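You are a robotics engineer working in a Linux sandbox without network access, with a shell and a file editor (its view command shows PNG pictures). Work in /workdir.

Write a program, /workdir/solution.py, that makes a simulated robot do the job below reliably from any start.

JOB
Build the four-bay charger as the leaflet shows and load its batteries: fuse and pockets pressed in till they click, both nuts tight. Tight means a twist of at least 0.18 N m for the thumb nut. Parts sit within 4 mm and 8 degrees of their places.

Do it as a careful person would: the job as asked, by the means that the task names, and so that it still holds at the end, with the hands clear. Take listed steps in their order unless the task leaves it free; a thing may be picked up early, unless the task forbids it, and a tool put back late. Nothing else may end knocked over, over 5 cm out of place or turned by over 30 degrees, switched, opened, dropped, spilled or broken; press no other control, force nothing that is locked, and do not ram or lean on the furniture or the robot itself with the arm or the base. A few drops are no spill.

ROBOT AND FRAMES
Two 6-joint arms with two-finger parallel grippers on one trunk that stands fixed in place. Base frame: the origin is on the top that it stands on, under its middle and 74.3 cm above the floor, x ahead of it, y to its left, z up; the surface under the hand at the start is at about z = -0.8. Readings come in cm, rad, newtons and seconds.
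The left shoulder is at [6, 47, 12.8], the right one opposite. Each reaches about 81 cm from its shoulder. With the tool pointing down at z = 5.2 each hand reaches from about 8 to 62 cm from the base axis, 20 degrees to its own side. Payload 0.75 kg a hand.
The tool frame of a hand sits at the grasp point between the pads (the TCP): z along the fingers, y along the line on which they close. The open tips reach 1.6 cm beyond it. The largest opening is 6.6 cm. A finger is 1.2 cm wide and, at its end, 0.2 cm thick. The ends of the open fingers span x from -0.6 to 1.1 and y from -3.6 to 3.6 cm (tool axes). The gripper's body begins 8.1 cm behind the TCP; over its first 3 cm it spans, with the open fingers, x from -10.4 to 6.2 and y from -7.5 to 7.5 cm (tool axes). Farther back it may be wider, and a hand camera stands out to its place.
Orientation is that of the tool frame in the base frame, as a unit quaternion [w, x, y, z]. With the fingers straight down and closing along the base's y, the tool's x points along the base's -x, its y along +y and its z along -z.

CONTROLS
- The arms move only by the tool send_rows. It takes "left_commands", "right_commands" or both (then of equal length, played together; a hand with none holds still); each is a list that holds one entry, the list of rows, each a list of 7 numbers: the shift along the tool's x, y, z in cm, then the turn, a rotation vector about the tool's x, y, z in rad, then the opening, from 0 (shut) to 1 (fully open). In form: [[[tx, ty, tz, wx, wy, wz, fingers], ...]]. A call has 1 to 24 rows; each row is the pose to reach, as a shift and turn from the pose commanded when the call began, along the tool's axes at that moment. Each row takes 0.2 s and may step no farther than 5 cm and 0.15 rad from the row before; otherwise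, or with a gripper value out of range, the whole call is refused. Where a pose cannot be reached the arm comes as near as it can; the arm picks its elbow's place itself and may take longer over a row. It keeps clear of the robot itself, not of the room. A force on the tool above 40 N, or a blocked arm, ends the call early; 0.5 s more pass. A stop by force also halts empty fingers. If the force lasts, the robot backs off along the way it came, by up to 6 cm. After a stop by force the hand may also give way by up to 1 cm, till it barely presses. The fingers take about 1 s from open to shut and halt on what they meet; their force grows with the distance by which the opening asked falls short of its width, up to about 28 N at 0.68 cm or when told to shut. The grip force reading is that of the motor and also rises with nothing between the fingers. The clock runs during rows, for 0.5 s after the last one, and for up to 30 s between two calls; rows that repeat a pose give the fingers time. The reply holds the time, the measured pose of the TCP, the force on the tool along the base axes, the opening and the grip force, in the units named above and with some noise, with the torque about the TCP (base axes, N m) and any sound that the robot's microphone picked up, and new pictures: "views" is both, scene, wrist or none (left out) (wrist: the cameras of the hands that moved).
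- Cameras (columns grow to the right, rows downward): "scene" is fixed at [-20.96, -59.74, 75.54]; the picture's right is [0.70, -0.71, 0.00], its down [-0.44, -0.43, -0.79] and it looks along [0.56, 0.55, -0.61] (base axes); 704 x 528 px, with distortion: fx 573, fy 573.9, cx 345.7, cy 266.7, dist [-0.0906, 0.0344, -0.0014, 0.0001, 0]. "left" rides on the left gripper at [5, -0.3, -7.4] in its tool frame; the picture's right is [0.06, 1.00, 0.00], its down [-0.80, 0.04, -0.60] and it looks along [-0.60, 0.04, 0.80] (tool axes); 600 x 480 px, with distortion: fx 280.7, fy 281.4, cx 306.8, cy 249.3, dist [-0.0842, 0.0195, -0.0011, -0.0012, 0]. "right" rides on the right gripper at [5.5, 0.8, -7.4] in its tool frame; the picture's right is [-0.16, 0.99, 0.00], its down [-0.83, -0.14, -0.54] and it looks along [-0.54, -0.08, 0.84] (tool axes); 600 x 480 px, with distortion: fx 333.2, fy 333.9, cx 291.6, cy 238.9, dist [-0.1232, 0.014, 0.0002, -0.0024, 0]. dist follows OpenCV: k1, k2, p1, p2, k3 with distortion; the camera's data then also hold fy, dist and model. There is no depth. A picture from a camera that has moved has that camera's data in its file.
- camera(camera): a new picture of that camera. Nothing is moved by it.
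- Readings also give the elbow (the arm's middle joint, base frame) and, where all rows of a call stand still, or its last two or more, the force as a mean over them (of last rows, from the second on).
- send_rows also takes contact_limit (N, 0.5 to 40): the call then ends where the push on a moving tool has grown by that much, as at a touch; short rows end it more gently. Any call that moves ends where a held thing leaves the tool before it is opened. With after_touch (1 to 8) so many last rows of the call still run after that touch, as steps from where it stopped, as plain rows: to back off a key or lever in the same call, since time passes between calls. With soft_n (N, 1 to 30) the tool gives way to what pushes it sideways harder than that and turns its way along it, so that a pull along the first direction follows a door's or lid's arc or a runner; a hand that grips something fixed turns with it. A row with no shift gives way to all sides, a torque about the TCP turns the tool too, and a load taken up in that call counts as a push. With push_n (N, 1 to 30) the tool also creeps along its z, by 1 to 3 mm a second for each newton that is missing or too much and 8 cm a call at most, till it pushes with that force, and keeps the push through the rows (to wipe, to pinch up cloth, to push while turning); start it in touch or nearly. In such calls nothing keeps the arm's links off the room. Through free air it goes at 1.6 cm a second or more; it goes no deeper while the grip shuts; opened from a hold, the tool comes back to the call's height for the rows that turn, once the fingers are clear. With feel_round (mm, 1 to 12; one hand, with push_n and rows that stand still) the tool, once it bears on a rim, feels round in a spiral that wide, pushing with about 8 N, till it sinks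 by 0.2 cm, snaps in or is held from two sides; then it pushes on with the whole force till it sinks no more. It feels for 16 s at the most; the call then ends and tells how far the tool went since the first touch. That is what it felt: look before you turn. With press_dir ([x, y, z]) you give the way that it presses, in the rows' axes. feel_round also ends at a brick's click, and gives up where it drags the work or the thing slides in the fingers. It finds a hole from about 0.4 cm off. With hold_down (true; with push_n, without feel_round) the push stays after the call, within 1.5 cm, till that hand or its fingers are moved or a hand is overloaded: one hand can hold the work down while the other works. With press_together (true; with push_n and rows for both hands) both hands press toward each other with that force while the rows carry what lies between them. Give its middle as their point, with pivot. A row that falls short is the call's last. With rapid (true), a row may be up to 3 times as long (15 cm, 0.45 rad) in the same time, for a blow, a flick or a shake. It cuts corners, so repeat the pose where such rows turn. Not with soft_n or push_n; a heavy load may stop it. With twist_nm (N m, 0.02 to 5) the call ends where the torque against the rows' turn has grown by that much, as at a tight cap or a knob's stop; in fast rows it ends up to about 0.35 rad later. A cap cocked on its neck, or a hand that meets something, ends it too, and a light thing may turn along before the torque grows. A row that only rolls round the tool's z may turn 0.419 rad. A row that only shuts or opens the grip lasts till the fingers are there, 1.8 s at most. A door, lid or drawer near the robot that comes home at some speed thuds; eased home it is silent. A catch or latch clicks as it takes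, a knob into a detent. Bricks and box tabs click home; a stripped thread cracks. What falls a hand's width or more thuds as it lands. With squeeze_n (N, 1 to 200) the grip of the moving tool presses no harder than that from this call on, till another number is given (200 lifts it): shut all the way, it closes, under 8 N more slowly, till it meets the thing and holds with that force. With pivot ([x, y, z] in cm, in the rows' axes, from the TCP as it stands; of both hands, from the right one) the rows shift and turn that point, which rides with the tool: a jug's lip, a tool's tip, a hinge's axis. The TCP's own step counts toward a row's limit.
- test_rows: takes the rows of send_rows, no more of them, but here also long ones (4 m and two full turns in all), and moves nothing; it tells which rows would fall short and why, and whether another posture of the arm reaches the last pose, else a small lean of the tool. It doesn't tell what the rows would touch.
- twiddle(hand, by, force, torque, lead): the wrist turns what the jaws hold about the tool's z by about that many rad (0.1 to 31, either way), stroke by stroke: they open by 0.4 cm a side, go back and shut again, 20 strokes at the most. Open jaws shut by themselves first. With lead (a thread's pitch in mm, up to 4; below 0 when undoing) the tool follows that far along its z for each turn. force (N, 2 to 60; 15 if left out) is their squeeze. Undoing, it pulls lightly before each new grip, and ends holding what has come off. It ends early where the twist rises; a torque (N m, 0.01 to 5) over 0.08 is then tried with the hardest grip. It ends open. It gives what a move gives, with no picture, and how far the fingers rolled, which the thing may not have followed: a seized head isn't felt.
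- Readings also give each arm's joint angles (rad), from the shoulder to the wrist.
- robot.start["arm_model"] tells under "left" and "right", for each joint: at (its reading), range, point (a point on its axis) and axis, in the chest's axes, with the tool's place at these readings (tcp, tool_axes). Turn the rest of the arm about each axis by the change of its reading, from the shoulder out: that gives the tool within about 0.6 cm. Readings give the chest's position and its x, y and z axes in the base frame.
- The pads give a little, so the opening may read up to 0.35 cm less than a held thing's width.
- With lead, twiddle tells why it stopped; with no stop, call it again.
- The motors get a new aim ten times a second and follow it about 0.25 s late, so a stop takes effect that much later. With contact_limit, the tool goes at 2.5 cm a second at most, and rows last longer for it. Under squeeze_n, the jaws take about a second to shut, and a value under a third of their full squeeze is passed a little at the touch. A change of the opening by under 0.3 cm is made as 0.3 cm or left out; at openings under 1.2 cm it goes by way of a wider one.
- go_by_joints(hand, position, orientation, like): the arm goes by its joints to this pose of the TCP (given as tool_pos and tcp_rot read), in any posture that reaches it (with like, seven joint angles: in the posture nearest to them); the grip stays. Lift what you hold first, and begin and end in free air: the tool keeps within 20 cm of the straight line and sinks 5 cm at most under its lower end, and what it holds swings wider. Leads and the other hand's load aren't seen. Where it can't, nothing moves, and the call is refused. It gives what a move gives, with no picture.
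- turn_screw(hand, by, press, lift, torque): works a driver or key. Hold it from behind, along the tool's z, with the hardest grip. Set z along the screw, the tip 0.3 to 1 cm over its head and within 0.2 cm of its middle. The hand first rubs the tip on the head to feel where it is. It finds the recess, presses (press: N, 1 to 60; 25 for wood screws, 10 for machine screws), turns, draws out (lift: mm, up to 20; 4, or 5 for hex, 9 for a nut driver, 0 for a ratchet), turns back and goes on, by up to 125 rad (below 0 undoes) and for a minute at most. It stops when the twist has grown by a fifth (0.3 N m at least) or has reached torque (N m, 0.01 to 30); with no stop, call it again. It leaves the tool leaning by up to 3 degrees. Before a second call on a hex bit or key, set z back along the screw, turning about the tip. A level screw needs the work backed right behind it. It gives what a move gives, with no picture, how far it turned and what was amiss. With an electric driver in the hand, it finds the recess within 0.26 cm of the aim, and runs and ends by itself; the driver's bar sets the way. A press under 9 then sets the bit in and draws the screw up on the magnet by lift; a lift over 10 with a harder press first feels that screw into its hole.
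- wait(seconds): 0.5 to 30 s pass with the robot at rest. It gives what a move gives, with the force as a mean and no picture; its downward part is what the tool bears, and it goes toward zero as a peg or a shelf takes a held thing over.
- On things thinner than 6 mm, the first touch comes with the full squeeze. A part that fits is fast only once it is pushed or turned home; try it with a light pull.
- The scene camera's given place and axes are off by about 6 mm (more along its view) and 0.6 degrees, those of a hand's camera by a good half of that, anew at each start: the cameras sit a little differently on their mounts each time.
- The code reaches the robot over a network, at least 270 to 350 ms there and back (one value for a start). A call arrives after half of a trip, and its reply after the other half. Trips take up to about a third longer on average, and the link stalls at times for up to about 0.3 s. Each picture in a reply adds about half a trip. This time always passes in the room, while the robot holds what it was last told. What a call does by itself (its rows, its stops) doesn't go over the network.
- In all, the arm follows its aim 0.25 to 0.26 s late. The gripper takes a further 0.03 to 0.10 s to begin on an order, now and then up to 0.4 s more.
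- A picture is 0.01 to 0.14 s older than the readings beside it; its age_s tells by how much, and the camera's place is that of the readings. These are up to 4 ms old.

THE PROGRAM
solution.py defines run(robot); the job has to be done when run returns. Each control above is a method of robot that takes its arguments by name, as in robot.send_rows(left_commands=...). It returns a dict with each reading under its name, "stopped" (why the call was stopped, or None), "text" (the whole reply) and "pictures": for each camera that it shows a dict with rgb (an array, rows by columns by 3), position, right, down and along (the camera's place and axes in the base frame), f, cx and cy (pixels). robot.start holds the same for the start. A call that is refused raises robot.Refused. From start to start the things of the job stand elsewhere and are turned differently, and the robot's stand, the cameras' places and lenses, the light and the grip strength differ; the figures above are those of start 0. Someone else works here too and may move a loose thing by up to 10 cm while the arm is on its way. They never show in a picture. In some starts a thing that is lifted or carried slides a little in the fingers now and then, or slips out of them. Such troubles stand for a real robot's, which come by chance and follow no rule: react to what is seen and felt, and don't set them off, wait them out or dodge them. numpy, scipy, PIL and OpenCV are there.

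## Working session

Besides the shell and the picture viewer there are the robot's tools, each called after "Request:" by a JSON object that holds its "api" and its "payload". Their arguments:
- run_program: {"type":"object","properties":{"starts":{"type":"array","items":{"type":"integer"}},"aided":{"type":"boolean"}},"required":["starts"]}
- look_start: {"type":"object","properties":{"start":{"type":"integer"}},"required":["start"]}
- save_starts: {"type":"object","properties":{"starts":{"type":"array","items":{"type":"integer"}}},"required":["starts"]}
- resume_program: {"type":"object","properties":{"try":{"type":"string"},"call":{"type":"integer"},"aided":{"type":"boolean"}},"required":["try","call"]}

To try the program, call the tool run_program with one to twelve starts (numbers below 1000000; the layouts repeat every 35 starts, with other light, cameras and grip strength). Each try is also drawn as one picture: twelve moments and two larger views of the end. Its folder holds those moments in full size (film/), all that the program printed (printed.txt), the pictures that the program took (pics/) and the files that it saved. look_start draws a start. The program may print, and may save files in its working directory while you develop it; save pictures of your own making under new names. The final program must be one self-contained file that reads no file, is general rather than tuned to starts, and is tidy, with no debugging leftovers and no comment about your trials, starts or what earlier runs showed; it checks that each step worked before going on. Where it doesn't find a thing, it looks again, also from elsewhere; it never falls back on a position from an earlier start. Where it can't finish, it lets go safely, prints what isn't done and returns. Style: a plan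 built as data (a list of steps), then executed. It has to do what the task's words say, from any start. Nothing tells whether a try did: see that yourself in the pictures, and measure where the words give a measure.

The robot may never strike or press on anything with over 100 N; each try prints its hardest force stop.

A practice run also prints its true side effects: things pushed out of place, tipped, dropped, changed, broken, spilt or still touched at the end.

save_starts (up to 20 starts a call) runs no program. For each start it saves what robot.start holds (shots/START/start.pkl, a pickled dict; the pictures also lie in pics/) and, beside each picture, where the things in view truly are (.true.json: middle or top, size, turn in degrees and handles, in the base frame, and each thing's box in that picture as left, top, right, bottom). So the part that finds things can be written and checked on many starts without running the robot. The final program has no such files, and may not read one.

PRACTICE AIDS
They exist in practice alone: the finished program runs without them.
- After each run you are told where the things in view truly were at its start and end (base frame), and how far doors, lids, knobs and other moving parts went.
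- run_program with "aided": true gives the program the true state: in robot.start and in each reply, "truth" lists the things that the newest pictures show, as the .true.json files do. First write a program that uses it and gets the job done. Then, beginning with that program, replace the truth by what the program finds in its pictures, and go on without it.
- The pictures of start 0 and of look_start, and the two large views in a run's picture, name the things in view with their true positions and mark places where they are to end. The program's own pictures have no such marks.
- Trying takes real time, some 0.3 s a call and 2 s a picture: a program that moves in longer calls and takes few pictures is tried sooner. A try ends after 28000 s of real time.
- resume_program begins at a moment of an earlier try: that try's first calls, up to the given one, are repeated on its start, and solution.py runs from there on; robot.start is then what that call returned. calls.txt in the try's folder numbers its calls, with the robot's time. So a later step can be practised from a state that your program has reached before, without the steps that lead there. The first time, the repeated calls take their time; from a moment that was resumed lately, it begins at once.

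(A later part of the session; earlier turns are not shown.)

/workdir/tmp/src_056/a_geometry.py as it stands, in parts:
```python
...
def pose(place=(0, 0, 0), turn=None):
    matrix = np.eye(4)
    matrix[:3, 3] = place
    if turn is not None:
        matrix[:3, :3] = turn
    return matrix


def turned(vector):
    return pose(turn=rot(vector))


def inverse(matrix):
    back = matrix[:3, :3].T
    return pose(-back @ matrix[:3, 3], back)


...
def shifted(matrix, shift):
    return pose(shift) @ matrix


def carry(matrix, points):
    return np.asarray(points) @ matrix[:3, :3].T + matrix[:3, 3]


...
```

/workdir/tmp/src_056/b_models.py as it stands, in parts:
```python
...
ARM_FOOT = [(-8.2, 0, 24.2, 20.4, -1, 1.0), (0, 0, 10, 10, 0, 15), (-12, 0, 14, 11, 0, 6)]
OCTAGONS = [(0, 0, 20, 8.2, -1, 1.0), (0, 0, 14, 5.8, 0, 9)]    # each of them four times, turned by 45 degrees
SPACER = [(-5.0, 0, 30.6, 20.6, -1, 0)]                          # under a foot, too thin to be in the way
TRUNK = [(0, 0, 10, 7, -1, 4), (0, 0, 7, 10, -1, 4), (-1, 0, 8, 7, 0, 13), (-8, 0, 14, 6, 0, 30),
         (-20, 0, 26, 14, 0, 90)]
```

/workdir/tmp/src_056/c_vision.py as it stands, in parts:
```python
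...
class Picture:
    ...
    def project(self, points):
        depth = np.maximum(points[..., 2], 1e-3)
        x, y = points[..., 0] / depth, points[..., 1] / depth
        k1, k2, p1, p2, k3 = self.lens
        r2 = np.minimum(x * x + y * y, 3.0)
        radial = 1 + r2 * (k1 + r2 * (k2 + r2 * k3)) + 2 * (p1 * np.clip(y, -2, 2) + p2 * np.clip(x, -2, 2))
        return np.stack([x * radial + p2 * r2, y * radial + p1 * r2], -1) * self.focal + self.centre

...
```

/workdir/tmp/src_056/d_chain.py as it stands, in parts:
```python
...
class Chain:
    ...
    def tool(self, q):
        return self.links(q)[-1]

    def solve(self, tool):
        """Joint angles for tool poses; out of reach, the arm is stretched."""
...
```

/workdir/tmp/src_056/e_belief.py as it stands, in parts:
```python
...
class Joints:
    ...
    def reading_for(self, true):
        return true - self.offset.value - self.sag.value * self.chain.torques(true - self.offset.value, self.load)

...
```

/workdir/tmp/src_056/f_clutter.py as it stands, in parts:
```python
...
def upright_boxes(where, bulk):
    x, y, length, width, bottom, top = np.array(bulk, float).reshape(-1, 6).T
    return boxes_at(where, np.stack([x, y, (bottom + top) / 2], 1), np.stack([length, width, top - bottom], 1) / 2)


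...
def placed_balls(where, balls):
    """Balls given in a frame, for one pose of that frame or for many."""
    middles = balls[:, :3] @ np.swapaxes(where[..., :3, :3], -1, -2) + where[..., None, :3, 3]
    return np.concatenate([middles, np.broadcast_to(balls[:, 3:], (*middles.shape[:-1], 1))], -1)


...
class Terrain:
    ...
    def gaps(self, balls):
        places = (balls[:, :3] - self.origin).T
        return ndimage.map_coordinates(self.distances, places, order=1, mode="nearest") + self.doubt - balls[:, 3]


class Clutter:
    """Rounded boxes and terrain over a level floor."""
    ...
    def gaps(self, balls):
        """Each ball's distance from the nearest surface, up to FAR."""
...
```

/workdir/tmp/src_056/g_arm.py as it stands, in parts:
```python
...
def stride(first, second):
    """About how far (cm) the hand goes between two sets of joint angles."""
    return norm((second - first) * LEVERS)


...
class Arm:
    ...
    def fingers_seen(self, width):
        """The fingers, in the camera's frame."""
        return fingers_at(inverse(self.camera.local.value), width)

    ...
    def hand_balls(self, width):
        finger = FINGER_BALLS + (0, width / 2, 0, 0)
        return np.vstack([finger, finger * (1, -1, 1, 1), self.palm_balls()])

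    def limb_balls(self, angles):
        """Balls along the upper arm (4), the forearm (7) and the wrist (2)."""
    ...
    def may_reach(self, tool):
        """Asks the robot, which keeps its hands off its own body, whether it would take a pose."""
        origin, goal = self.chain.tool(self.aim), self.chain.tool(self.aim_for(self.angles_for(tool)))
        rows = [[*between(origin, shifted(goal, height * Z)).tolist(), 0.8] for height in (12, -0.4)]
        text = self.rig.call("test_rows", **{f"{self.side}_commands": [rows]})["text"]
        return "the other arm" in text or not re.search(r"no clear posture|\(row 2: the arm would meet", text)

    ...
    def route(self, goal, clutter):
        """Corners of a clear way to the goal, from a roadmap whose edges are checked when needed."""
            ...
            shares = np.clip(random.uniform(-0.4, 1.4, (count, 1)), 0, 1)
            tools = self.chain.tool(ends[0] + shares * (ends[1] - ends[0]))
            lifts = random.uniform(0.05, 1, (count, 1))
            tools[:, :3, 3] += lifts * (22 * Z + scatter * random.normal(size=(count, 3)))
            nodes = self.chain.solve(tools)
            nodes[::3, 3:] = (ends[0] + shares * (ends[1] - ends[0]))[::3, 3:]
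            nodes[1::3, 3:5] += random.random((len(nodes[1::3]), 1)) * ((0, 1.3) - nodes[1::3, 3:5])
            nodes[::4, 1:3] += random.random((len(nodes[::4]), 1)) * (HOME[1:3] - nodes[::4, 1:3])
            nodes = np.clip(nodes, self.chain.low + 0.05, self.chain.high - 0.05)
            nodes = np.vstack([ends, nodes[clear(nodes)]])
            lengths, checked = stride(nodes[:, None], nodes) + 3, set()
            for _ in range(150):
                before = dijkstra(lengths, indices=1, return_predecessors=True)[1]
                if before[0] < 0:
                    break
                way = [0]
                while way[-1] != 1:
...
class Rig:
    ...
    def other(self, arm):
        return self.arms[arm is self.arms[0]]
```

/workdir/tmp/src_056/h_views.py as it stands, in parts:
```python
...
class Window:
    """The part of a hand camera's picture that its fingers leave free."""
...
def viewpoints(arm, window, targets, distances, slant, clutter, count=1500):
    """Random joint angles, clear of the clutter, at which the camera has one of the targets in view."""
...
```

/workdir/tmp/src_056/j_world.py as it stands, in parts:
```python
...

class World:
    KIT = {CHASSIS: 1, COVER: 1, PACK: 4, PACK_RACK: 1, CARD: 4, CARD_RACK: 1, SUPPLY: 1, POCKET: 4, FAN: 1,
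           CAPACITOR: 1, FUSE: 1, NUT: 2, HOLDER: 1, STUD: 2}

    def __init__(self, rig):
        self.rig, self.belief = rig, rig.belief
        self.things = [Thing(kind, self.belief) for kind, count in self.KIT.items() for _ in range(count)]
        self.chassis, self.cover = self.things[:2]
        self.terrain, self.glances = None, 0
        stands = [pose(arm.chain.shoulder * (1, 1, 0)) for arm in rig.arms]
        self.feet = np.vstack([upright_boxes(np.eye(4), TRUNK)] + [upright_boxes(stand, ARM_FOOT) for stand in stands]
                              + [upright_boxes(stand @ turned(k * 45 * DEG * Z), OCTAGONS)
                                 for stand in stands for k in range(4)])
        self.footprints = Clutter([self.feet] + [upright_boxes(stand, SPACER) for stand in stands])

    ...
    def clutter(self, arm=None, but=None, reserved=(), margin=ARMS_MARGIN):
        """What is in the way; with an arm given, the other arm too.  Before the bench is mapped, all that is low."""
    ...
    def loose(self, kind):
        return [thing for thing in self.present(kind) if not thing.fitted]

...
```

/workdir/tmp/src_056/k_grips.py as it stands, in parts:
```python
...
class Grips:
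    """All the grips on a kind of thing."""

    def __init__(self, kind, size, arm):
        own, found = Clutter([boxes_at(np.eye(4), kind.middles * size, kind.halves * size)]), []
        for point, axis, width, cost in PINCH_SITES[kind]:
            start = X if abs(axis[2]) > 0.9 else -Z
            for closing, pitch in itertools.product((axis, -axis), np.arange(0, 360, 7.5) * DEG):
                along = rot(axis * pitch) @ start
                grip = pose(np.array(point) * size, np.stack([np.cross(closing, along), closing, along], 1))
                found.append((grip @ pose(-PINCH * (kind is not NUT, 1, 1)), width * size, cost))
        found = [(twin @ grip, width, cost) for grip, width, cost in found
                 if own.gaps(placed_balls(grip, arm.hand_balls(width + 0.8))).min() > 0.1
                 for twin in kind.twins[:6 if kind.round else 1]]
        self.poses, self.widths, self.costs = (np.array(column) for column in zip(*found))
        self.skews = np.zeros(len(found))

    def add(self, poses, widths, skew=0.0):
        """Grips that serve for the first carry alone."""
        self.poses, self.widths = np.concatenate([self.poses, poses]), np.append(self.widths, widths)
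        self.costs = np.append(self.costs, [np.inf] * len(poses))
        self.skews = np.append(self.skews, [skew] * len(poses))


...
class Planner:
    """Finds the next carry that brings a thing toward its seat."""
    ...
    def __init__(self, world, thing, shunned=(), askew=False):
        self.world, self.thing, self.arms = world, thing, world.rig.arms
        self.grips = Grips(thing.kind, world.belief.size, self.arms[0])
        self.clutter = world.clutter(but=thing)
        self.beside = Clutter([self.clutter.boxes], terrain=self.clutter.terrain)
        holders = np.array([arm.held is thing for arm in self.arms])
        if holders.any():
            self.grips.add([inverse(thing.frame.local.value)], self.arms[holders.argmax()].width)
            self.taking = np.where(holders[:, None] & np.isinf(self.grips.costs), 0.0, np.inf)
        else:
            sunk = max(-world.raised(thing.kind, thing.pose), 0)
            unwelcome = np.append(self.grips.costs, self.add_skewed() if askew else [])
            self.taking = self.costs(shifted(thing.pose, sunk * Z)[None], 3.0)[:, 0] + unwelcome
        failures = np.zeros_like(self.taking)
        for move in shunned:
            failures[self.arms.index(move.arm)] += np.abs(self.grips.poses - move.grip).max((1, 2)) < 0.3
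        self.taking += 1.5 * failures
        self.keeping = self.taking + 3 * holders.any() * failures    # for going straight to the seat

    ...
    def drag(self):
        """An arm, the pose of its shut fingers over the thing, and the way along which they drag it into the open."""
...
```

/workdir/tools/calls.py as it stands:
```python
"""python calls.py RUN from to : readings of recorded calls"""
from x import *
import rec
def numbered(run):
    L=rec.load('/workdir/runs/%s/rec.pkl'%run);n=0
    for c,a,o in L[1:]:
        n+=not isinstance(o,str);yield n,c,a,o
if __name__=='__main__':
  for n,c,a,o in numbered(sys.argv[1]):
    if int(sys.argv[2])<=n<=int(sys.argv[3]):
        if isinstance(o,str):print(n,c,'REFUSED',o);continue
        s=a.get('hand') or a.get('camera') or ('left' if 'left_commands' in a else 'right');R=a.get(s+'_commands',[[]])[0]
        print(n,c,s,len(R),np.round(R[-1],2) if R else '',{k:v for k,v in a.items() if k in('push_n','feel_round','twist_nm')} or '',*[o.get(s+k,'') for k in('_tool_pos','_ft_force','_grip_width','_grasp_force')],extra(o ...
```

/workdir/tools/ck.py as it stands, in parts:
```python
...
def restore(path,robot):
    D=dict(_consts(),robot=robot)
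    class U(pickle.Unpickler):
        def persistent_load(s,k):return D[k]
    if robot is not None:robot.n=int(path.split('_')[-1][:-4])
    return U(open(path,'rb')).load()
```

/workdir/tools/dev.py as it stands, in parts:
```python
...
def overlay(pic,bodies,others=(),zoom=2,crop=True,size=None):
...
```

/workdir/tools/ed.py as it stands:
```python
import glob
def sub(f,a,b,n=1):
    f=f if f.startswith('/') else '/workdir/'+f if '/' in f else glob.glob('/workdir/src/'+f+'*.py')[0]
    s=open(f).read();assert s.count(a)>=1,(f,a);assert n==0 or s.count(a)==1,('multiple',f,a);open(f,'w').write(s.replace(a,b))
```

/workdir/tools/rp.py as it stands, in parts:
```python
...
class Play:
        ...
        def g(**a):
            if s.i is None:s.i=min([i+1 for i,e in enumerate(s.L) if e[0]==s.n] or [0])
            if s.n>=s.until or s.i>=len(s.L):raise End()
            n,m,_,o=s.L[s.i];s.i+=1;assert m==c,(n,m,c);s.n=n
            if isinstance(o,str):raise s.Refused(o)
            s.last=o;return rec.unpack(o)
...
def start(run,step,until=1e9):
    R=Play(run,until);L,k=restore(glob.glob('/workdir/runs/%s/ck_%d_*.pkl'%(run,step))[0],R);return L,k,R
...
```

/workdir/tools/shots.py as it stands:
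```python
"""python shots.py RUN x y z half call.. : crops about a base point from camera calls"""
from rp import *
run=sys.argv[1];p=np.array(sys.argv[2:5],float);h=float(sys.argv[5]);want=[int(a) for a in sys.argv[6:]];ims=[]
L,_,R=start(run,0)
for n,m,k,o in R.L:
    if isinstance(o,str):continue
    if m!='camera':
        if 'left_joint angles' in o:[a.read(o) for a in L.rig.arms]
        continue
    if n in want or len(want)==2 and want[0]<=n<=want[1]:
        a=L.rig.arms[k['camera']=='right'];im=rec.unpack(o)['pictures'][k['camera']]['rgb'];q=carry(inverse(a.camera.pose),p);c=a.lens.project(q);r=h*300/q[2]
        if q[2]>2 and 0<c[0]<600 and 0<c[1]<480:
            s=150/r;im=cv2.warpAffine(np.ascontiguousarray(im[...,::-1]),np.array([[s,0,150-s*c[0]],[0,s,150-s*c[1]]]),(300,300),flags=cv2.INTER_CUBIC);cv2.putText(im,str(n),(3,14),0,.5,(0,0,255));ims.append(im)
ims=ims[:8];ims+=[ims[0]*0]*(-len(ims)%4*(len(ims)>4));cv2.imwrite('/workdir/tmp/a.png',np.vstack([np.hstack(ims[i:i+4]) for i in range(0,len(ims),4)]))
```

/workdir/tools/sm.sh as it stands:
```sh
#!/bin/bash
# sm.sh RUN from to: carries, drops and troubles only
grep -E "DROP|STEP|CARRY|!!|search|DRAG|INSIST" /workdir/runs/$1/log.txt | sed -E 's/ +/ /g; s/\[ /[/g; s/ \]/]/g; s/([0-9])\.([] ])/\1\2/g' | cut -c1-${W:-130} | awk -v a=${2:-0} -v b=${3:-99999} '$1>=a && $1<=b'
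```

```bash
cd /workdir/tools; export OMP_NUM_THREADS=1; cat > /tmp/t.py <<'E'
from rp import *
ims=[]
for run,f_,ks in (('056_start64','ck_hunt_327',(0,1,2,4)),('056_start64','ck_hunt_361',(0,1,3,5))):
  W,t,V,spots,T=restore('/workdir/runs/%s/%s.pkl'%(run,f_),None)
  for v in [V[k] for k in ks]:
    im=np.ascontiguousarray(overlay(v.picture,[],[],1,False))
    def pr(P):return v.picture.project(carry(inverse(v.pose),P))
    A=np.linspace(0,6.28,60)
    for z,col in((0,(0,0,255)),(4,(0,255,0))):
        P=np.stack([5*np.cos(A),5*np.sin(A),0*A+W.floor+z],1);cv2.polylines(im,[pr(P).astype(np.int32)],True,col,1)
    for x,y,l,w,b,tp in TRUNK[2:4]:
        P=np.array([[x+i*l/2,y+j*w/2,tp] for i,j in((1,1),(1,-1),(-1,-1),(-1,1))])
        if (carry(inverse(v.pose),P)[:,2]>4).all():cv2.polylines(im,[pr(P).astype(np.int32)],True,(255,0,0),1)
    ims.append(cv2.resize(im,(400,320),interpolation=cv2.INTER_AREA))
cv2.imwrite('/workdir/tmp/a.png',np.vstack([np.hstack(ims[:4]),np.hstack(ims[4:])]))
E
python3 - < /tmp/t.py
```

```text
(no output)
```

View /workdir/tmp/a.png

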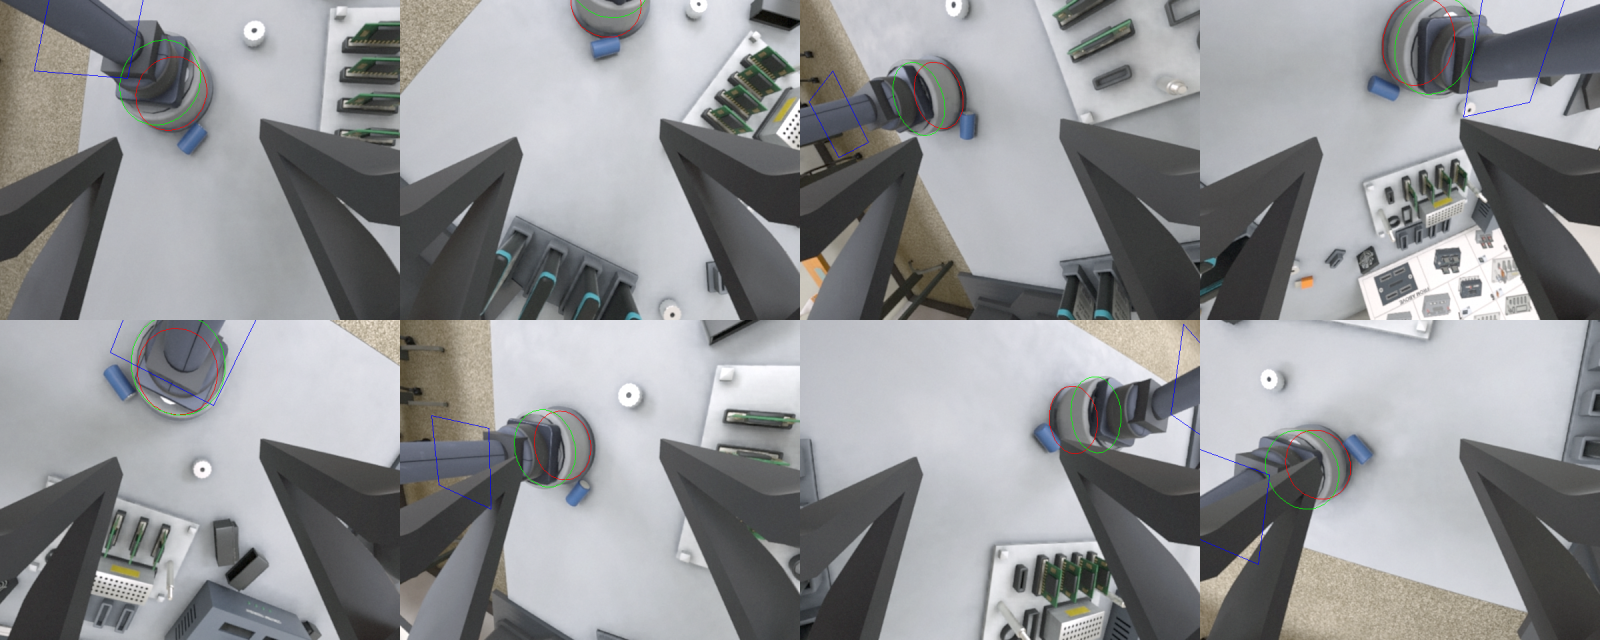

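```bash
cd /workdir/tools; export OMP_NUM_THREADS=1; cat > /tmp/t.py <<'E'
from ed import *
sub('b_','''OCTAGONS = [(0, 0, 20, 8.2, -1, 1.0), (0, 0, 14, 5.8, 0, 9)]    # each of them four times, turned by 45 degrees
SPACER = [(-5.0, 0, 30.6, 20.6, -1, 0)]                          # under a foot, too thin to be in the way
TRUNK = [(0, 0, 10, 7, -1, 4), (0, 0, 7, 10, -1, 4), (-1, 0, 8, 7, 0, 13), (-8, 0, 14, 6, 0, 30),
         (-20, 0, 26, 14, 0, 90)]
''','''SPACER = [(-5.0, 0, 30.6, 20.6, -1, 0)]    # under a foot, too thin to be in the way
TRUNK = [(-1, 0, 8, 7, 0, 13), (-8, 0, 14, 6, 0, 30), (-20, 0, 26, 14, 0, 90)]
# Their round parts as octagons: each box four times, turned by 45 degrees.
ARM_DRUMS = [(0, 0, 20, 8.2, -1, 1.0), (0, 0, 14, 5.8, 0, 9)]
TRUNK_DRUMS = [(0, 0, 10, 4.2, -1, 4)]
''')
sub('j_','''        self.feet = np.vstack([upright_boxes(np.eye(4), TRUNK)] + [upright_boxes(stand, ARM_FOOT) for stand in stands]
                              + [upright_boxes(stand @ turned(k * 45 * DEG * Z), OCTAGONS)
                                 for stand in stands for k in range(4)])
''','''        self.feet = np.vstack([foot_boxes(np.eye(4), TRUNK, TRUNK_DRUMS)]
                              + [foot_boxes(stand, ARM_FOOT, ARM_DRUMS) for stand in stands])
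''')
sub('j_','''class World:
''','''def foot_boxes(stand, blocks, drums):
    return np.vstack([upright_boxes(stand, blocks)]
                     + [upright_boxes(stand @ turned(k * 45 * DEG * Z), drums) for k in range(4)])


class World:
''')
E
python3 - < /tmp/t.py; ./sm.sh 056_start65 0 | grep -n -A40 "STEP 9" | cut -d- -f2- | cut -c1-170 | head -50
```

```text
25: 426 STEP 9
 428 CARRY nut right final from [43 -33] tilt 1 0 w2.43 cost 4.0
 575 STEP 10
 577 !! The nut: no grip brings it to its seat.
 580 !! The nut: no grip brings it to its seat.
 596 !! The nut: no grip brings it to its seat.
 612 search 0.77 [18 -46 0] [0 0 1] T[-4 -2 -3] t0 | 0.77 [18 -46 0] [0 0 1] T[-4 -2 -3] t0
 641 !! The nut: no grip brings it to its seat.
 675 !! The nut: no grip brings it to its seat.
 675 DRAG
 677 !! The nut: the right arm does not get there.
 722 !! The nut: no grip brings it to its seat.
 773 !! The nut: no grip brings it to its seat.
 824 !! The nut: no grip brings it to its seat.
 840 search 0.80 [18 -46 0] [-0 -0 1] T[-4 -1 -2] t0 | 0.79 [18 -46 0] [-0 -0 1] T[-4 -1 -2] t0
 869 CARRY nut right via [25 -32] from [18 -46] tilt 29 28 w2.55 cost 14.4
 894 CARRY nut right final from [25 -32] tilt 0 0 w2.43 cost 3.3
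1049 STEP 11
1050 CARRY pocket left via [18 31] from [25 20] tilt 45 45 w3.58 cost 11.8
1074 CARRY pocket left final from [17 31] tilt 53 37 w2.37 cost 6.2
1106 CARRY pocket right final from [36 -4] tilt 1 0 w2.37 cost 3.5
1122 STEP 12
1123 CARRY pocket right via [8 -21] from [14 -19] tilt 44 45 w3.58 cost 12.1
1142 CARRY pocket right final from [8 -21] tilt 60 30 w2.37 cost 6.1
1174 STEP 13
1175 CARRY pocket right via [17 -14] from [16 -8] tilt 38 52 w3.58 cost 13.3
1199 CARRY pocket right final from [17 -14] tilt 45 45 w2.37 cost 6.8
1231 STEP 14
1231 CARRY pocket left via [21 18] from [23 9] tilt 1 0 w3.58 cost 16.9
1250 CARRY pocket left via [14 22] from [21 18] tilt 45 45 w3.58 cost 11.9
1270 CARRY pocket left final from [14 22] tilt 53 37 w2.37 cost 6.3
1301 CARRY pocket right final from [25 -11] tilt 1 0 w2.37 cost 3.1
1317 STEP 15
1317 CARRY pack right final from [29 -40] tilt 0 0 w1.52 cost 3.3
1346 STEP 16
1346 CARRY pack right final from [34 -40] tilt 1 0 w1.52 cost 3.1
1379 STEP 17
1379 CARRY pack right final from [24 -40] tilt 0 0 w1.52 cost 3.0
1409 STEP 18
1409 CARRY pack right final from [38 -40] tilt 1 0 w1.52 cost 2.9
```

```bash
cd /workdir/tools; export OMP_NUM_THREADS=1; python3 shots.py 056_start65 18 -46 1 10 597 612; cat > /tmp/t.py <<'E'
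from rp import *
import collections
L,k,R=start('056_start65',10)
a=L.rig.arms[1]
C=collections.Counter()
for n,m,kk,o in R.L:
    if 575<n<870 and m=='test_rows':
        t=o['text'];C[re.sub(r'[-\d.]+','#',t)[:330]]+=1
        if n<582 or n>866:print(n,t[:420])
print(C)
E
python3 - < /tmp/t.py; python3 calls.py 056_start65 675 678 | cut -c1-500; cat ../runs/054_start30/printed.txt
```

```text
576 right hand would fall short: row 2 (row 2: the arm would meet the robot's body; short by 8.1 cm and 0.0 rad; no clear posture reaches the last pose from here; it does with the tool turned by [-0.262, 0.367, 0.244] rad about the base axes)
577 right hand would fall short: row 2 (row 2: the arm would meet the robot's body; short by 8.1 cm and 0.0 rad; no clear posture reaches the last pose from here; it does with the tool turned by [-0.244, 0.349, 0.314] rad about the base axes)
578 right hand would fall short: row 2 (row 2: the arm would meet the robot's body; short by 8.5 cm and 0.0 rad; no clear posture reaches the last pose from here; it does with the tool turned by [-0.244, 0.349, 0.314] rad about the base axes)
579 right hand would fall short: row 2 (row 2: the arm would meet the robot's body; short by 8.1 cm and 0.0 rad; no clear posture reaches the last pose from here; it does with the tool turned by [-0.262, 0.367, 0.244] rad about the base axes)
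580 right hand would fall short: row 2 (row 2: the arm would meet the robot's body; short by 8.1 cm and 0.0 rad; no clear posture reaches the last pose from here; it does with the tool turned by [-0.244, 0.349, 0.314] rad about the base axes)
581 right hand would fall short: row 2 (row 2: the arm would meet the robot's body; short by 8.5 cm and 0.0 rad; no clear posture reaches the last pose from here; it does with the tool turned by [-0.262, 0.367, 0.244] rad about the base axes)
867 every row is in reach
868 right hand would fall short: row 1, 2 (row 1: joint 6 at its end (1 is at the shoulder); short by 4.6 cm and 0.559 rad; no clear posture reaches the last pose from here)
869 every row is in reach
Counter({"right hand would fall short: row # (row #: the arm would meet the robot's body; short by # cm and # rad; no clear posture reaches the last pose from here; it does with the tool turned by [#, #, #] rad about the base axes)": 189, "right hand would fall short: row # (row #: the arm would meet the robot's body; short by # cm and # rad; no clear posture reaches the last pose from here)": 51, 'right hand would fall short: row #, # (row #: joint # at its end (# is at the shoulder); short by # cm and # rad; no clear posture reaches the last pose from here)': 14, 'every row is in reach': 2, 'right hand would fall short: row #, # (row #: joint # at its end (# is at the shoulder); short by # cm and # rad; no clear posture reaches the last pose from here; it does with the tool turned by [#, #, #] rad about the base axes)': 1})
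675 test_rows right 2 [-5.9  11.3  20.92 -0.09  0.71  0.84  0.8 ]      right hand would fall short: row 2 (row 2: the arm would meet the robot's body; short by 8.4 cm and 0.0 rad; no clear posture reaches the last pose from here)
676 send_rows right 11 [-12.45   8.41   3.51  -0.1   -0.16  -1.27   0.5 ]  [23.05, -49.81, 18.86] [-3.5, 0.7, -2.1] 3.3 0.1 
677 send_rows right 6 [ 0.74  7.79 10.41 -0.34  0.14 -0.39  0.5 ]  [19.29, -45.5, 8.59] [-0.1, 0.2, 2.5] 3.3 0.0 right hand out of reach, approached as far as the arm can: row 6 (row 6: the arm would meet the robot's body; short by 0.7 cm and 0.035 rad)
678 send_rows right 9 [-0.2  -0.01 -6.3   0.01 -0.   -0.01  0.5 ]  [20.28, -45.51, 14.23] [0.6, -0.2, -3.7] 3.3 0.2 
The nut: no grip brings it to its seat.
The nut: no grip brings it to its seat.
The charger is built and loaded.
```

View /workdir/tmp/a.png

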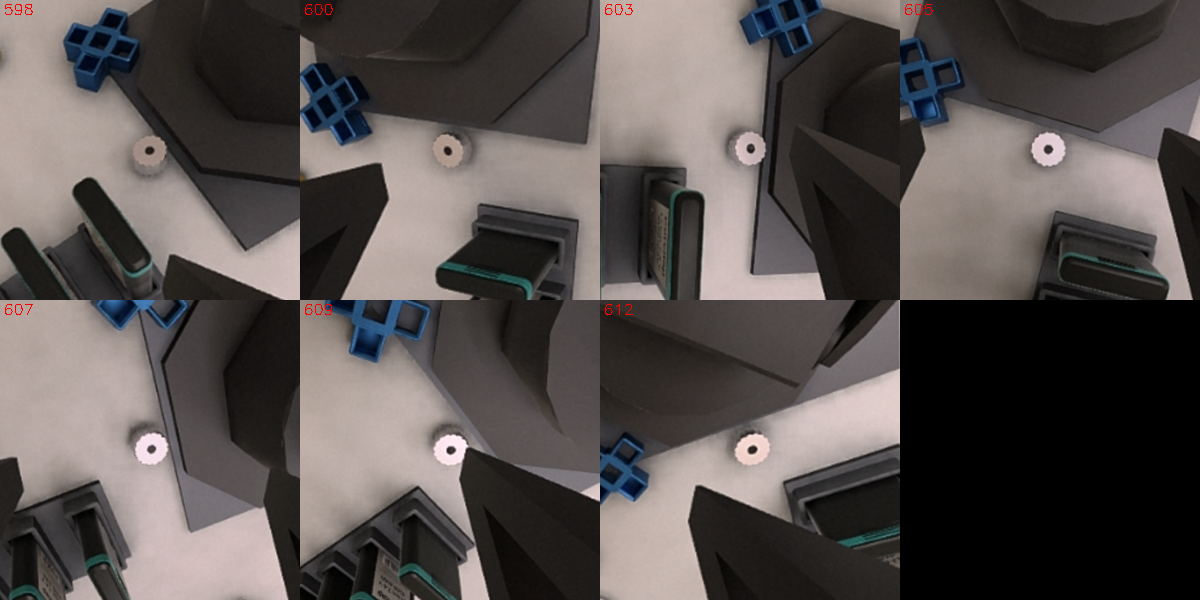

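```bash
cd /workdir/tools; export OMP_NUM_THREADS=1; cat > /tmp/t.py <<'E'
from rp import *
L,k,R=start('056_start65',10)
W=L.world;c=W.loose(NUT)[0];W.terrain.doubt=0.0
for a in W.rig.arms:a.stand(HOME,0)
P=Planner(W,c);arm=W.rig.arms[1]
at=c.pose@P.grips.poses;tilt=np.arccos(-at[:,2,2])/DEG
angles = arm.chain.solve(np.array([at, at @ pose(-BACK_OFF * Z), shifted(at, 3 * Z)]))
room = arm.chain.room(angles - arm.joints.offset.value).min(0);swing = np.abs(angles - angles[0]).max((0, 2))
print(arm.chain.low,arm.chain.high)
for k in np.flatnonzero((tilt>20)&(tilt<40)&(at[:,0,2]<-.1)&(P.grips.costs==0)):
    b=np.vstack([placed_balls(at[k],arm.hand_balls(3.3)),arm.limb_balls(angles[0,k])]);g=W.terrain.gaps(b);g2=Clutter([P.clutter.boxes]).gaps(b)
    print(at[k,:3,2],angles[0,k],'room %.2f sw %.2f ter %.1f(%d) box %.1f(%d) all %.1f cost %.1f'%(room[k],swing[k],g.min(),g.argmin(),g2.min(),g2.argmin(),arm.gaps(angles[:,k],P.clutter,3.3,False).min(),P.taking[1,k]))
E
python3 - < /tmp/t.py
```

```text
[-3.02 -1.79  0.4  -3.02  0.25 -3.02] [3.02 1.19 3.08 3.02 2.17 3.02]
[-0.21  0.32 -0.92] [-0.34 -0.23  2.71  0.28  1.    0.45] room 0.37 sw 0.24 ter 2.5(61) box -0.2(35) all -0.2 cost inf
[-0.34  0.17 -0.92] [-0.14 -0.17  2.64  0.14  1.04  0.22] room 0.44 sw 0.22 ter 3.4(45) box -0.4(58) all -0.4 cost inf
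[-0.38 -0.02 -0.93] [ 0.07 -0.15  2.62  0.01  1.06  0.  ] room 0.46 sw 0.22 ter 4.3(40) box -0.7(62) all -0.7 cost inf
[-0.32 -0.21 -0.93] [ 0.28 -0.17  2.64 -0.13  1.04 -0.22] room 0.44 sw 0.22 ter 4.6(38) box -1.1(61) all -1.1 cost inf
[-0.17 -0.34 -0.93] [ 0.48 -0.23  2.7  -0.27  1.   -0.44] room 0.38 sw 0.24 ter 5.4(32) box -0.9(51) all -0.9 cost inf
[-0.27  0.42 -0.87] [-0.42 -0.11  2.65  0.31  1.08  0.35] room 0.43 sw 0.22 ter 0.7(61) box -0.1(35) all -0.1 cost inf
[-0.44  0.23 -0.87] [-0.18 -0.05  2.57  0.16  1.12  0.18] room 0.50 sw 0.21 ter 3.0(45) box -1.0(58) all -1.0 cost inf
[-0.5  -0.03 -0.87] [ 0.07 -0.03  2.55  0.01  1.14  0.  ] room 0.53 sw 0.20 ter 4.3(39) box -1.0(24) all -1.0 cost inf
[-0.41 -0.27 -0.87] [ 0.31 -0.05  2.57 -0.15  1.13 -0.17] room 0.51 sw 0.21 ter 4.8(38) box -2.8(62) all -2.8 cost inf
[-0.22 -0.44 -0.87] [ 0.56 -0.11  2.65 -0.3   1.08 -0.34] room 0.43 sw 0.22 ter 5.4(29) box -1.6(51) all -1.6 cost inf
[-0.33  0.51 -0.79] [-0.48  0.01  2.6   0.33  1.15  0.27] room 0.48 sw 0.20 ter -0.5(61) box -0.0(32) all -0.5 cost inf
[-0.54  0.27 -0.79] [-0.2   0.07  2.51  0.17  1.21  0.14] room 0.57 sw 0.19 ter 2.6(45) box -1.0(58) all -1.0 cost inf
[-0.61 -0.03 -0.8 ] [0.07 0.09 2.48 0.01 1.23 0.  ] room 0.60 sw 0.19 ter 4.3(43) box -1.8(24) all -1.8 cost inf
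[-0.51 -0.33 -0.8 ] [ 0.34  0.07  2.5  -0.16  1.21 -0.14] room 0.57 sw 0.19 ter 4.9(38) box -2.8(62) all -2.8 cost inf
[-0.27 -0.54 -0.8 ] [ 0.61  0.01  2.59 -0.32  1.15 -0.27] room 0.49 sw 0.20 ter 5.4(29) box -2.0(51) all -2.0 cost inf
[-0.21  0.32 -0.92] [-0.34 -0.23  2.71  0.28  1.   -2.69] room 0.28 sw 0.24 ter 3.5(20) box 0.0(6) all 0.0 cost inf
[-0.34  0.17 -0.92] [-0.14 -0.17  2.64  0.14  1.04 -2.92] room 0.06 sw 0.22 ter 3.2(17) box -0.4(54) all -0.4 cost inf
[-0.38 -0.02 -0.93] [ 0.07 -0.15  2.62  0.01  1.06 -3.14] room -0.16 sw 0.22 ter 4.3(13) box -0.6(53) all -0.6 cost inf
[-0.32 -0.21 -0.93] [ 0.28 -0.17  2.64 -0.13  1.04  2.92] room 0.15 sw 0.22 ter 4.8(12) box -1.5(64) all -1.5 cost inf
[-0.17 -0.34 -0.93] [ 0.48 -0.23  2.7  -0.27  1.    2.7 ] room 0.37 sw 0.24 ter 5.8(9) box -1.4(26) all -1.4 cost inf
[-0.27  0.42 -0.87] [-0.42 -0.11  2.65  0.31  1.08 -2.79] room 0.18 sw 0.22 ter 2.8(20) box 0.1(6) all 0.1 cost inf
[-0.44  0.23 -0.87] [-0.18 -0.05  2.57  0.16  1.12 -2.96] room 0.01 sw 0.21 ter 2.9(20) box -1.0(54) all -1.0 cost inf
[-0.5  -0.03 -0.87] [ 0.07 -0.03  2.55  0.01  1.14 -3.14] room -0.16 sw 0.20 ter 4.3(16) box -1.4(53) all -1.4 cost inf
[-0.41 -0.27 -0.87] [ 0.31 -0.05  2.57 -0.15  1.13  2.97] room 0.10 sw 0.21 ter 5.0(9) box -2.0(63) all -2.0 cost inf
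[-0.22 -0.44 -0.87] [ 0.56 -0.11  2.65 -0.3   1.08  2.8 ] room 0.27 sw 0.22 ter 5.9(3) box -1.8(26) all -1.8 cost inf
[-0.33  0.51 -0.79] [-0.48  0.01  2.6   0.33  1.15 -2.87] room 0.11 sw 0.20 ter 2.2(20) box 0.1(6) all 0.1 cost inf
[-0.54  0.27 -0.79] [-0.2   0.07  2.51  0.17  1.21 -3.  ] room -0.02 sw 0.19 ter 2.5(20) box -1.0(54) all -1.0 cost inf
[-0.61 -0.03 -0.8 ] [ 0.07  0.09  2.48  0.01  1.23 -3.14] room -0.16 sw 0.19 ter 4.3(16) box -1.8(53) all -1.8 cost inf
[-0.51 -0.33 -0.8 ] [ 0.34  0.07  2.5  -0.16  1.21  3.  ] room 0.07 sw 0.19 ter 5.1(9) box -1.6(56) all -1.6 cost inf
[-0.27 -0.54 -0.8 ] [ 0.61  0.01  2.59 -0.32  1.15  2.87] room 0.20 sw 0.20 ter 5.9(0) box -1.9(26) all -1.9 cost inf
```

```bash
cd /workdir/tools; export OMP_NUM_THREADS=1; cat > /tmp/t.py <<'E'
from ed import *
sub('k_','''    """All the grips on a kind of thing."""

    def __init__(self, kind, size, arm):''','''    """All the grips on a kind of thing; on a round one, from so many bearings in a half turn."""

    def __init__(self, kind, size, arm, bearings):''')
sub('k_','''        found = [(twin @ grip, width, cost) for grip, width, cost in found''','''        found = [(turned(k * math.pi / bearings * Z) @ grip, width, cost) for grip, width, cost in found''')
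sub('k_','''                 for twin in kind.twins[:6 if kind.round else 1]]''','''                 for k in range(bearings if kind.round else 1)]''')
sub('k_','''Grips(thing.kind, world.belief.size, self.arms[0])''','''Grips(thing.kind, world.belief.size, self.arms[0], 16 if askew else 6)''')
E
python3 - < /tmp/t.py; cat > /tmp/t.py <<'E'
from rp import *
import time
L,k,R=start('056_start65',10)
W=L.world;c=W.loose(NUT)[0]
for a in W.rig.arms:a.stand(HOME,0)
for d in (.3,.6):
  W.terrain.doubt=d
  t=time.time();P=Planner(W,c,askew=True);at=c.pose@P.grips.poses
  print(d,time.time()-t,np.isfinite(P.taking).sum(1))
  for k in np.flatnonzero(np.isfinite(P.taking[1])&(at[:,2,2]>-.9))[:8]:print(at[k,:3,2],P.taking[1,k],P.grips.skews[k])
L,k,R=start('056_start64',6)
W=L.world;c=W.loose(CAPACITOR)[0];W.terrain.doubt=0.6
a=W.rig.arms[0];C=W.clutter(a);n=0
for i in range(10):
    try:a.route(HOME-0.1*np.eye(6)[0],C);n+=1
    except Trouble:pass
print('routes',n)
for a in W.rig.arms:a.stand(HOME,0)
P=Planner(W,c,askew=True);print(np.isfinite(P.taking).sum(1))
print(P.drag())
E
python3 - < /tmp/t.py; cat t_route.py
```

```text
0.3 0.23916387557983398 [ 0 46]
[-0.45  0.41 -0.79] 7.096319703096896 0.0
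[-0.53  0.47 -0.71] 6.896382992764126 0.0
[-0.3   0.4  -0.87] 7.104159458660108 0.0
[-0.37  0.49 -0.79] 7.558551108382677 0.0
[-0.45  0.41 -0.79] 8.48736150424869 0.0
[-0.53  0.47 -0.71] 8.394816997976609 0.0
[-0.22  0.45 -0.86] 8.972079209967157 0.0
[-0.3   0.4  -0.87] 8.30367901255608 0.0
0.6 0.24223017692565918 [ 0 72]
[-0.37  0.49 -0.79] 7.448286298752402 0.0
[-0.45  0.41 -0.79] 6.99915141089491 0.0
[-0.53  0.47 -0.71] 6.858644371402766 0.0
[-0.3   0.4  -0.87] 6.890241682771679 0.0
[-0.26  0.55 -0.79] 8.107583638691116 0.0
[-0.37  0.49 -0.79] 7.411193910871241 0.0
[-0.3   0.4  -0.87] 8.74634758440117 0.0
[-0.37  0.49 -0.79] 8.86318318186413 0.0
routes 6
[0 0]
from rp import *
bad=0;t0=time.process_time();tot=0;N=0
for run,step in(('037_start6',0),('037_start12',9),('037_start9',3),('037_start14',16)):
    L,k,R=start(run,step);W=L.world;rng=np.random.default_rng(1)
    if step==0:W.terrain=None
    for a in L.rig.arms:
        o=L.rig.other(a);o.stand(np.array([-0.1*np.sign(o.chain.shoulder[1]),-.5,1.8,0,1.5,0]),0)
        c=W.clutter(a);L.rig.random=np.random.default_rng(2)
        P=np.array([(x,y,2.) for x in range(-4,30,2) for y in range(-30,30,3)])
        Q=viewpoints(a,Window(a,a.fingers_seen(6.6)),P,(14,30),60*DEG,c,3000)
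        Q=Q[np.argsort(a.chain.tool(Q)[:,0,3])[:120]]
        for _ in range(25):
            i,j=rng.integers(len(Q),size=2);a.stand(a.joints.reading_for(Q[i]),0)
            try:w=a.route(Q[j],c);w=np.array([Q[i]]+w);tot+=stride(w[:-1],w[1:]).sum();N+=1
            except Trouble:bad+=1
print('bad',bad,'len %.1f'%(tot/N),'cpu %.0f'%(time.process_time()-t0))Traceback (most recent call last):
  File "<stdin>", line 20, in <module>
  File "/workdir/src/k_grips.py", line 225, in drag
    raise Trouble("it cannot be dragged into the open")
dev.Trouble: it cannot be dragged into the open
```

```bash
cd /workdir/tools; export OMP_NUM_THREADS=1; cat > /tmp/t.py <<'E'
from rp import *
L,k,R=start('056_start64',6)
W=L.world;c=W.loose(CAPACITOR)[0];W.terrain.doubt=0.6
print(len(W.feet))
W.feet=np.vstack([foot_boxes(np.eye(4), TRUNK, TRUNK_DRUMS)]+[foot_boxes(pose(a.chain.shoulder*(1,1,0)), ARM_FOOT, ARM_DRUMS) for a in W.rig.arms])
for a in W.rig.arms:a.stand(HOME,0)
P=Planner(W,c,askew=True);print(np.isfinite(P.taking).sum(1))
print(P.drag())
E
python3 - < /tmp/t.py
```

```text
27
[  0 176]
(<dev.Arm object at 0x7efe197d0410>, array([[-0.88,  0.4 , -0.25,  4.99],
       [ 0.31,  0.9 ,  0.31, -6.22],
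       [ 0.35,  0.2 , -0.92,  2.7 ],
       [ 0.  ,  0.  ,  0.  ,  1.  ]]), array([4., 0., 0.]))
```

```bash
cd /workdir/tools; export OMP_NUM_THREADS=1; cat > /tmp/t2.py <<'E'
from rp import *
bad=0;t0=time.process_time();tot=0;N=0
L,k,R=start('056_start64',6)
W=L.world;a=W.rig.arms[0];C=W.clutter(a);n=0
for i in range(20):
    try:a.route(HOME-0.1*np.eye(6)[0],C);n+=1
    except Trouble:pass
print('routes',n)
for run,step in(('056_start64',0),('056_start65',9),('056_start57',3),('056_start60',16)):
    L,k,R=start(run,step);W=L.world;rng=np.random.default_rng(1)
    for a in L.rig.arms:
        o=L.rig.other(a);o.stand(np.array([-0.1*np.sign(o.chain.shoulder[1]),-.5,1.8,0,1.5,0]),0)
        c=W.clutter(a);L.rig.random=np.random.default_rng(2)
        P=np.array([(x,y,2.) for x in range(-4,30,2) for y in range(-70,70,3)])
        Q=viewpoints(a,Window(a,a.fingers_seen(6.6)),P,(14,30),60*DEG,c,3000)
        Q=Q[np.argsort(a.chain.tool(Q)[:,0,3])[:160]]
        for _ in range(30):
            i,j=rng.integers(len(Q),size=2);a.stand(a.joints.reading_for(Q[i]),0)
            try:w=a.route(Q[j],c);w=np.array([Q[i]]+w);tot+=stride(w[:-1],w[1:]).sum();N+=1
            except Trouble:bad+=1
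print('bad',bad,'len %.1f'%(tot/N),'cpu %.0f'%(time.process_time()-t0))
E
python3 - < /tmp/t2.py
cat > /tmp/t.py <<'E'
from ed import *
sub('g_','''            nodes = np.clip(nodes, self.chain.low + 0.05''','''            nodes[2::6] = ends[0] + np.clip(random.uniform(-0.5, 1.5, nodes[2::6].shape), 0, 1) * (ends[1] - ends[0])
            nodes = np.clip(nodes, self.chain.low + 0.05''')
E
python3 - < /tmp/t.py;python3 - < /tmp/t2.py
```

```text
routes 10
bad 58 len 90.9 cpu 108
routes 11
bad 56 len 91.3 cpu 127
```

View /workdir/runs/056_start64/film.png

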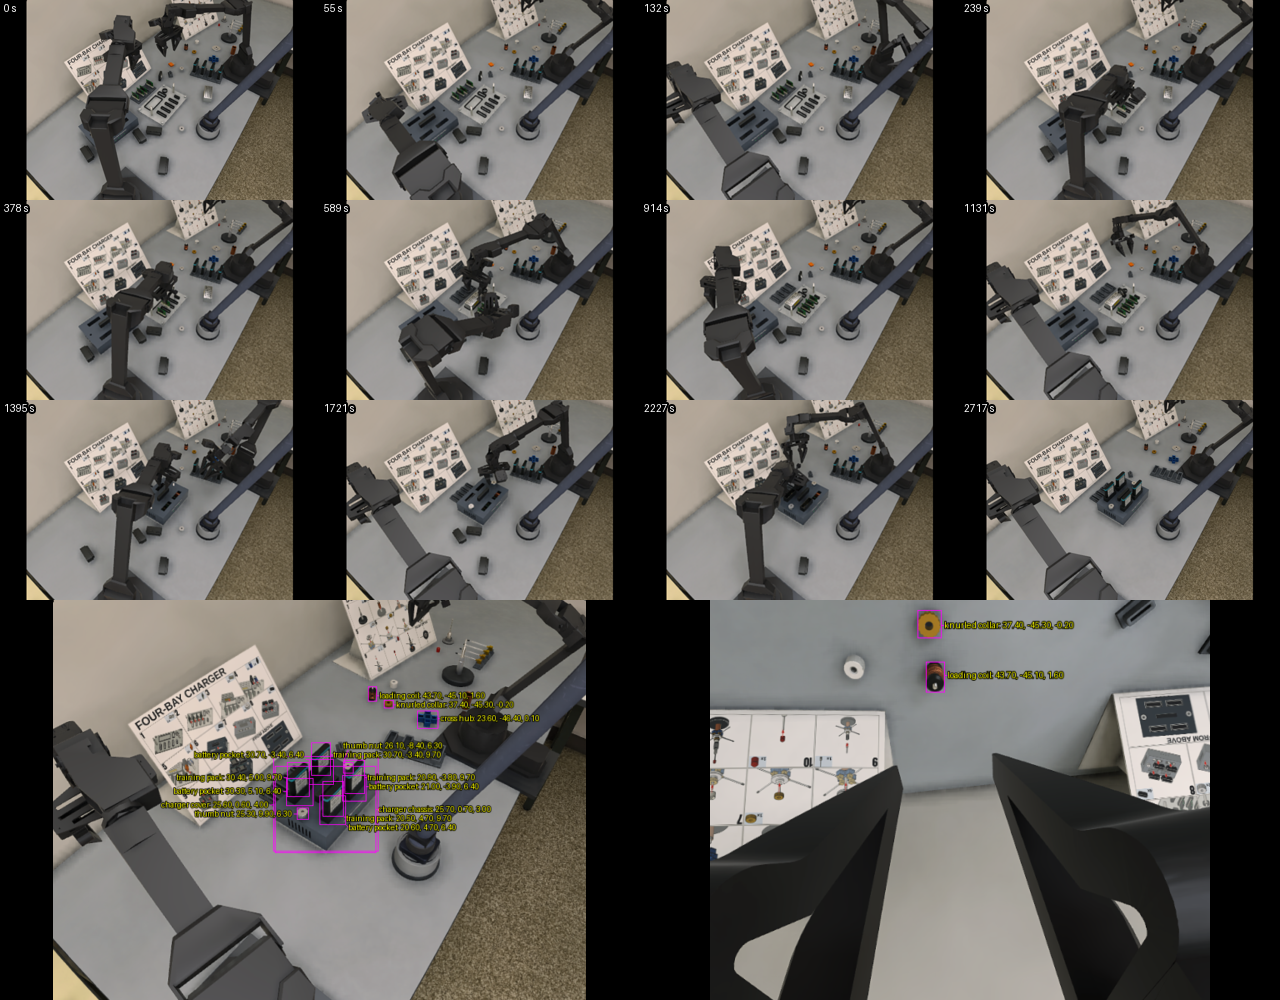

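```bash
cd /workdir; cat src/h_views.py
```

```text
# --------------------------------------------------------------------------
# Choosing where to look from
# --------------------------------------------------------------------------

def frames_along(directions, rolls):
    """Rotation matrices whose z axes are the given directions."""
    across = unit(np.cross(Y + 1e-6, directions))
    return np.stack([across, np.cross(directions, across), directions], -1) @ spins(2, rolls)


class Window:
    """The part of a hand camera's picture that its fingers leave free."""

    CELL = 6

    def __init__(self, arm, blockers):
        self.lens = arm.lens
        columns, rows = np.meshgrid(*(np.arange(self.CELL / 2, side, self.CELL) for side in self.lens.extent))
        self.rays = self.lens.rays(np.stack([columns, rows], -1))
        free = cast(blockers, self.rays.reshape(-1, 3))[3].reshape(rows.shape) < 0
        self.room = ndimage.distance_transform_edt(np.pad(free, 1))[1:-1, 1:-1].astype(np.float32) * self.CELL

    def margins(self, points):
        """How many pixels inside the free part the points (in the camera's frame) appear."""
        pixels = self.lens.project(points)
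        cells = np.clip(pixels // self.CELL, 0, np.array(self.room.shape[::-1]) - 1).astype(int)
        shown = self.lens.holds(pixels) & (points[..., 2] > 0.5 * norm(points))
        return self.room[cells[..., 1], cells[..., 0]] * shown


def viewpoints(arm, window, targets, distances, slant, clutter, count=1500):
    """Random joint angles, clear of the clutter, at which the camera has one of the targets in view."""
    random = arm.rig.random
    rays = random.choice(window.rays[window.room > 0.5 * window.room.max()], count)
    tilt, bearing = slant * np.sqrt(random.random(count)), random.uniform(0, 2 * math.pi, count)
    away = np.stack([np.sin(tilt) * np.cos(bearing), np.sin(tilt) * np.sin(bearing), np.cos(tilt)], 1)
    cameras = np.tile(np.eye(4), (count, 1, 1))
    cameras[:, :3, :3] = (frames_along(-away, random.uniform(0, 2 * math.pi, count))
                          @ np.swapaxes(frames_along(rays, np.zeros(count)), 1, 2))
    cameras[:, :3, 3] = random.choice(targets, count) + away * random.uniform(*distances, (count, 1))
    angles = arm.chain.solve(cameras @ inverse(arm.camera.local.value))
    angles = angles[(arm.chain.room(angles) > 0.15) & (np.abs(angles[:, 3]) < 1.5)]
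    return angles[arm.gaps(angles, clutter) > 2.5]


def in_cameras(arm, angles, points):
    """The camera's places at the joint angles, and the points in its frames there."""
    cameras = arm.chain.tool(angles) @ arm.camera.local.value
    return cameras[:, :3, 3], (points - cameras[:, None, :3, 3]) @ cameras[:, :3, :3]


def shortest_round(start, stops):
    """The stops in an order that keeps the way short."""
    way = [start, *stops]
    for _ in range(3):
        for first, last in itertools.combinations(range(1, len(way)), 2):
            other = way[:first] + way[first:last + 1][::-1] + way[last + 1:]
            way = min(way, other, key=lambda order: stride(np.array(order[:-1]), np.array(order[1:])).sum())
    return way[1:]


def covering_views(arm, window, points, distances, clutter, count):
    """Joint angles from which the points are seen from near by and from several sides."""
    angles = viewpoints(arm, window, points, distances, 40 * DEG, clutter, 2500)
    eyes, seen = in_cameras(arm, angles, points)
    sides = unit(eyes[:, None] - points)
    worth = (window.margins(seen) > 20) * np.minimum(distances[0] * 1.2 / norm(seen), 1) ** 2 * sides[..., 2] ** 2
    novelty, covered, chosen = np.ones_like(worth), np.zeros(len(points)), []
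    for _ in range(min(count, len(angles))):
        best = np.argmax((worth * novelty) @ 0.4 ** covered)
        covered += worth[best] * novelty[best]
        novelty = np.where(worth[best] > 0.3, np.minimum(novelty, norm(sides - sides[best]) / 0.5), novelty)
        chosen.append(angles[best])
    return shortest_round(arm.joints.true, chosen)


def side_views(arm, window, points, across, clutter, screens, count):
    """Joint angles from which the points are seen past the screens at a low angle, best along `across`."""
    middle = points.mean(0)
    spans = norm(points - middle).max() + np.array([(10, 22), (22, 42)])
    angles = np.vstack([viewpoints(arm, window, [middle], span, 70 * DEG, clutter) for span in spans])
    eyes, seen = in_cameras(arm, angles, points)
    lines = points + np.linspace(0.03, 0.9, 18)[:, None, None, None] * (eyes[:, None] - points)
    shown = (screens.gaps(dots(lines)) > 0).all(0) & (window.margins(seen) > 15)
    sides, chosen = unit(eyes - middle), []
    worth = shown.mean(1) * (0.5 * norm(sides[:, :2]) + np.abs(sides @ across)) / norm(eyes - middle)
    for _ in range(min(count, np.count_nonzero(worth))):
        chosen.append(angles[worth.argmax()])
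        worth = worth * np.minimum(norm(sides - sides[worth.argmax()]), 1)
    return shortest_round(arm.joints.true, chosen)
```

```bash
cd /workdir/tools; export OMP_NUM_THREADS=1; cat > /tmp/t.py <<'E'
from ed import *
sub('g_','''            nodes[2::6] = ends[0] + np.clip(random.uniform(-0.5, 1.5, nodes[2::6].shape), 0, 1) * (ends[1] - ends[0])
''','')
sub('h_','''    angles = angles[(arm.chain.room(angles) > 0.15) & (np.abs(angles[:, 3]) < 1.5)]
''','''    outward = angles[:, 0] * np.sign(arm.chain.shoulder[1])
    angles = angles[(arm.chain.room(angles) > 0.15) & (np.abs(angles[:, 3]) < 1.5) & (outward < 1.0)]
''')
E
python3 - < /tmp/t.py; sed -i 's/except Trouble:bad+=1/except Trouble:bad+=1;print(a.side,Q[i],Q[j],a.chain.tool(Q[i])[:3,3],a.chain.tool(Q[j])[:3,3])/' /tmp/t2.py; python3 - < /tmp/t2.py | tail -22
```

```text
routes 10
bad 0 len 63.8 cpu 20
```

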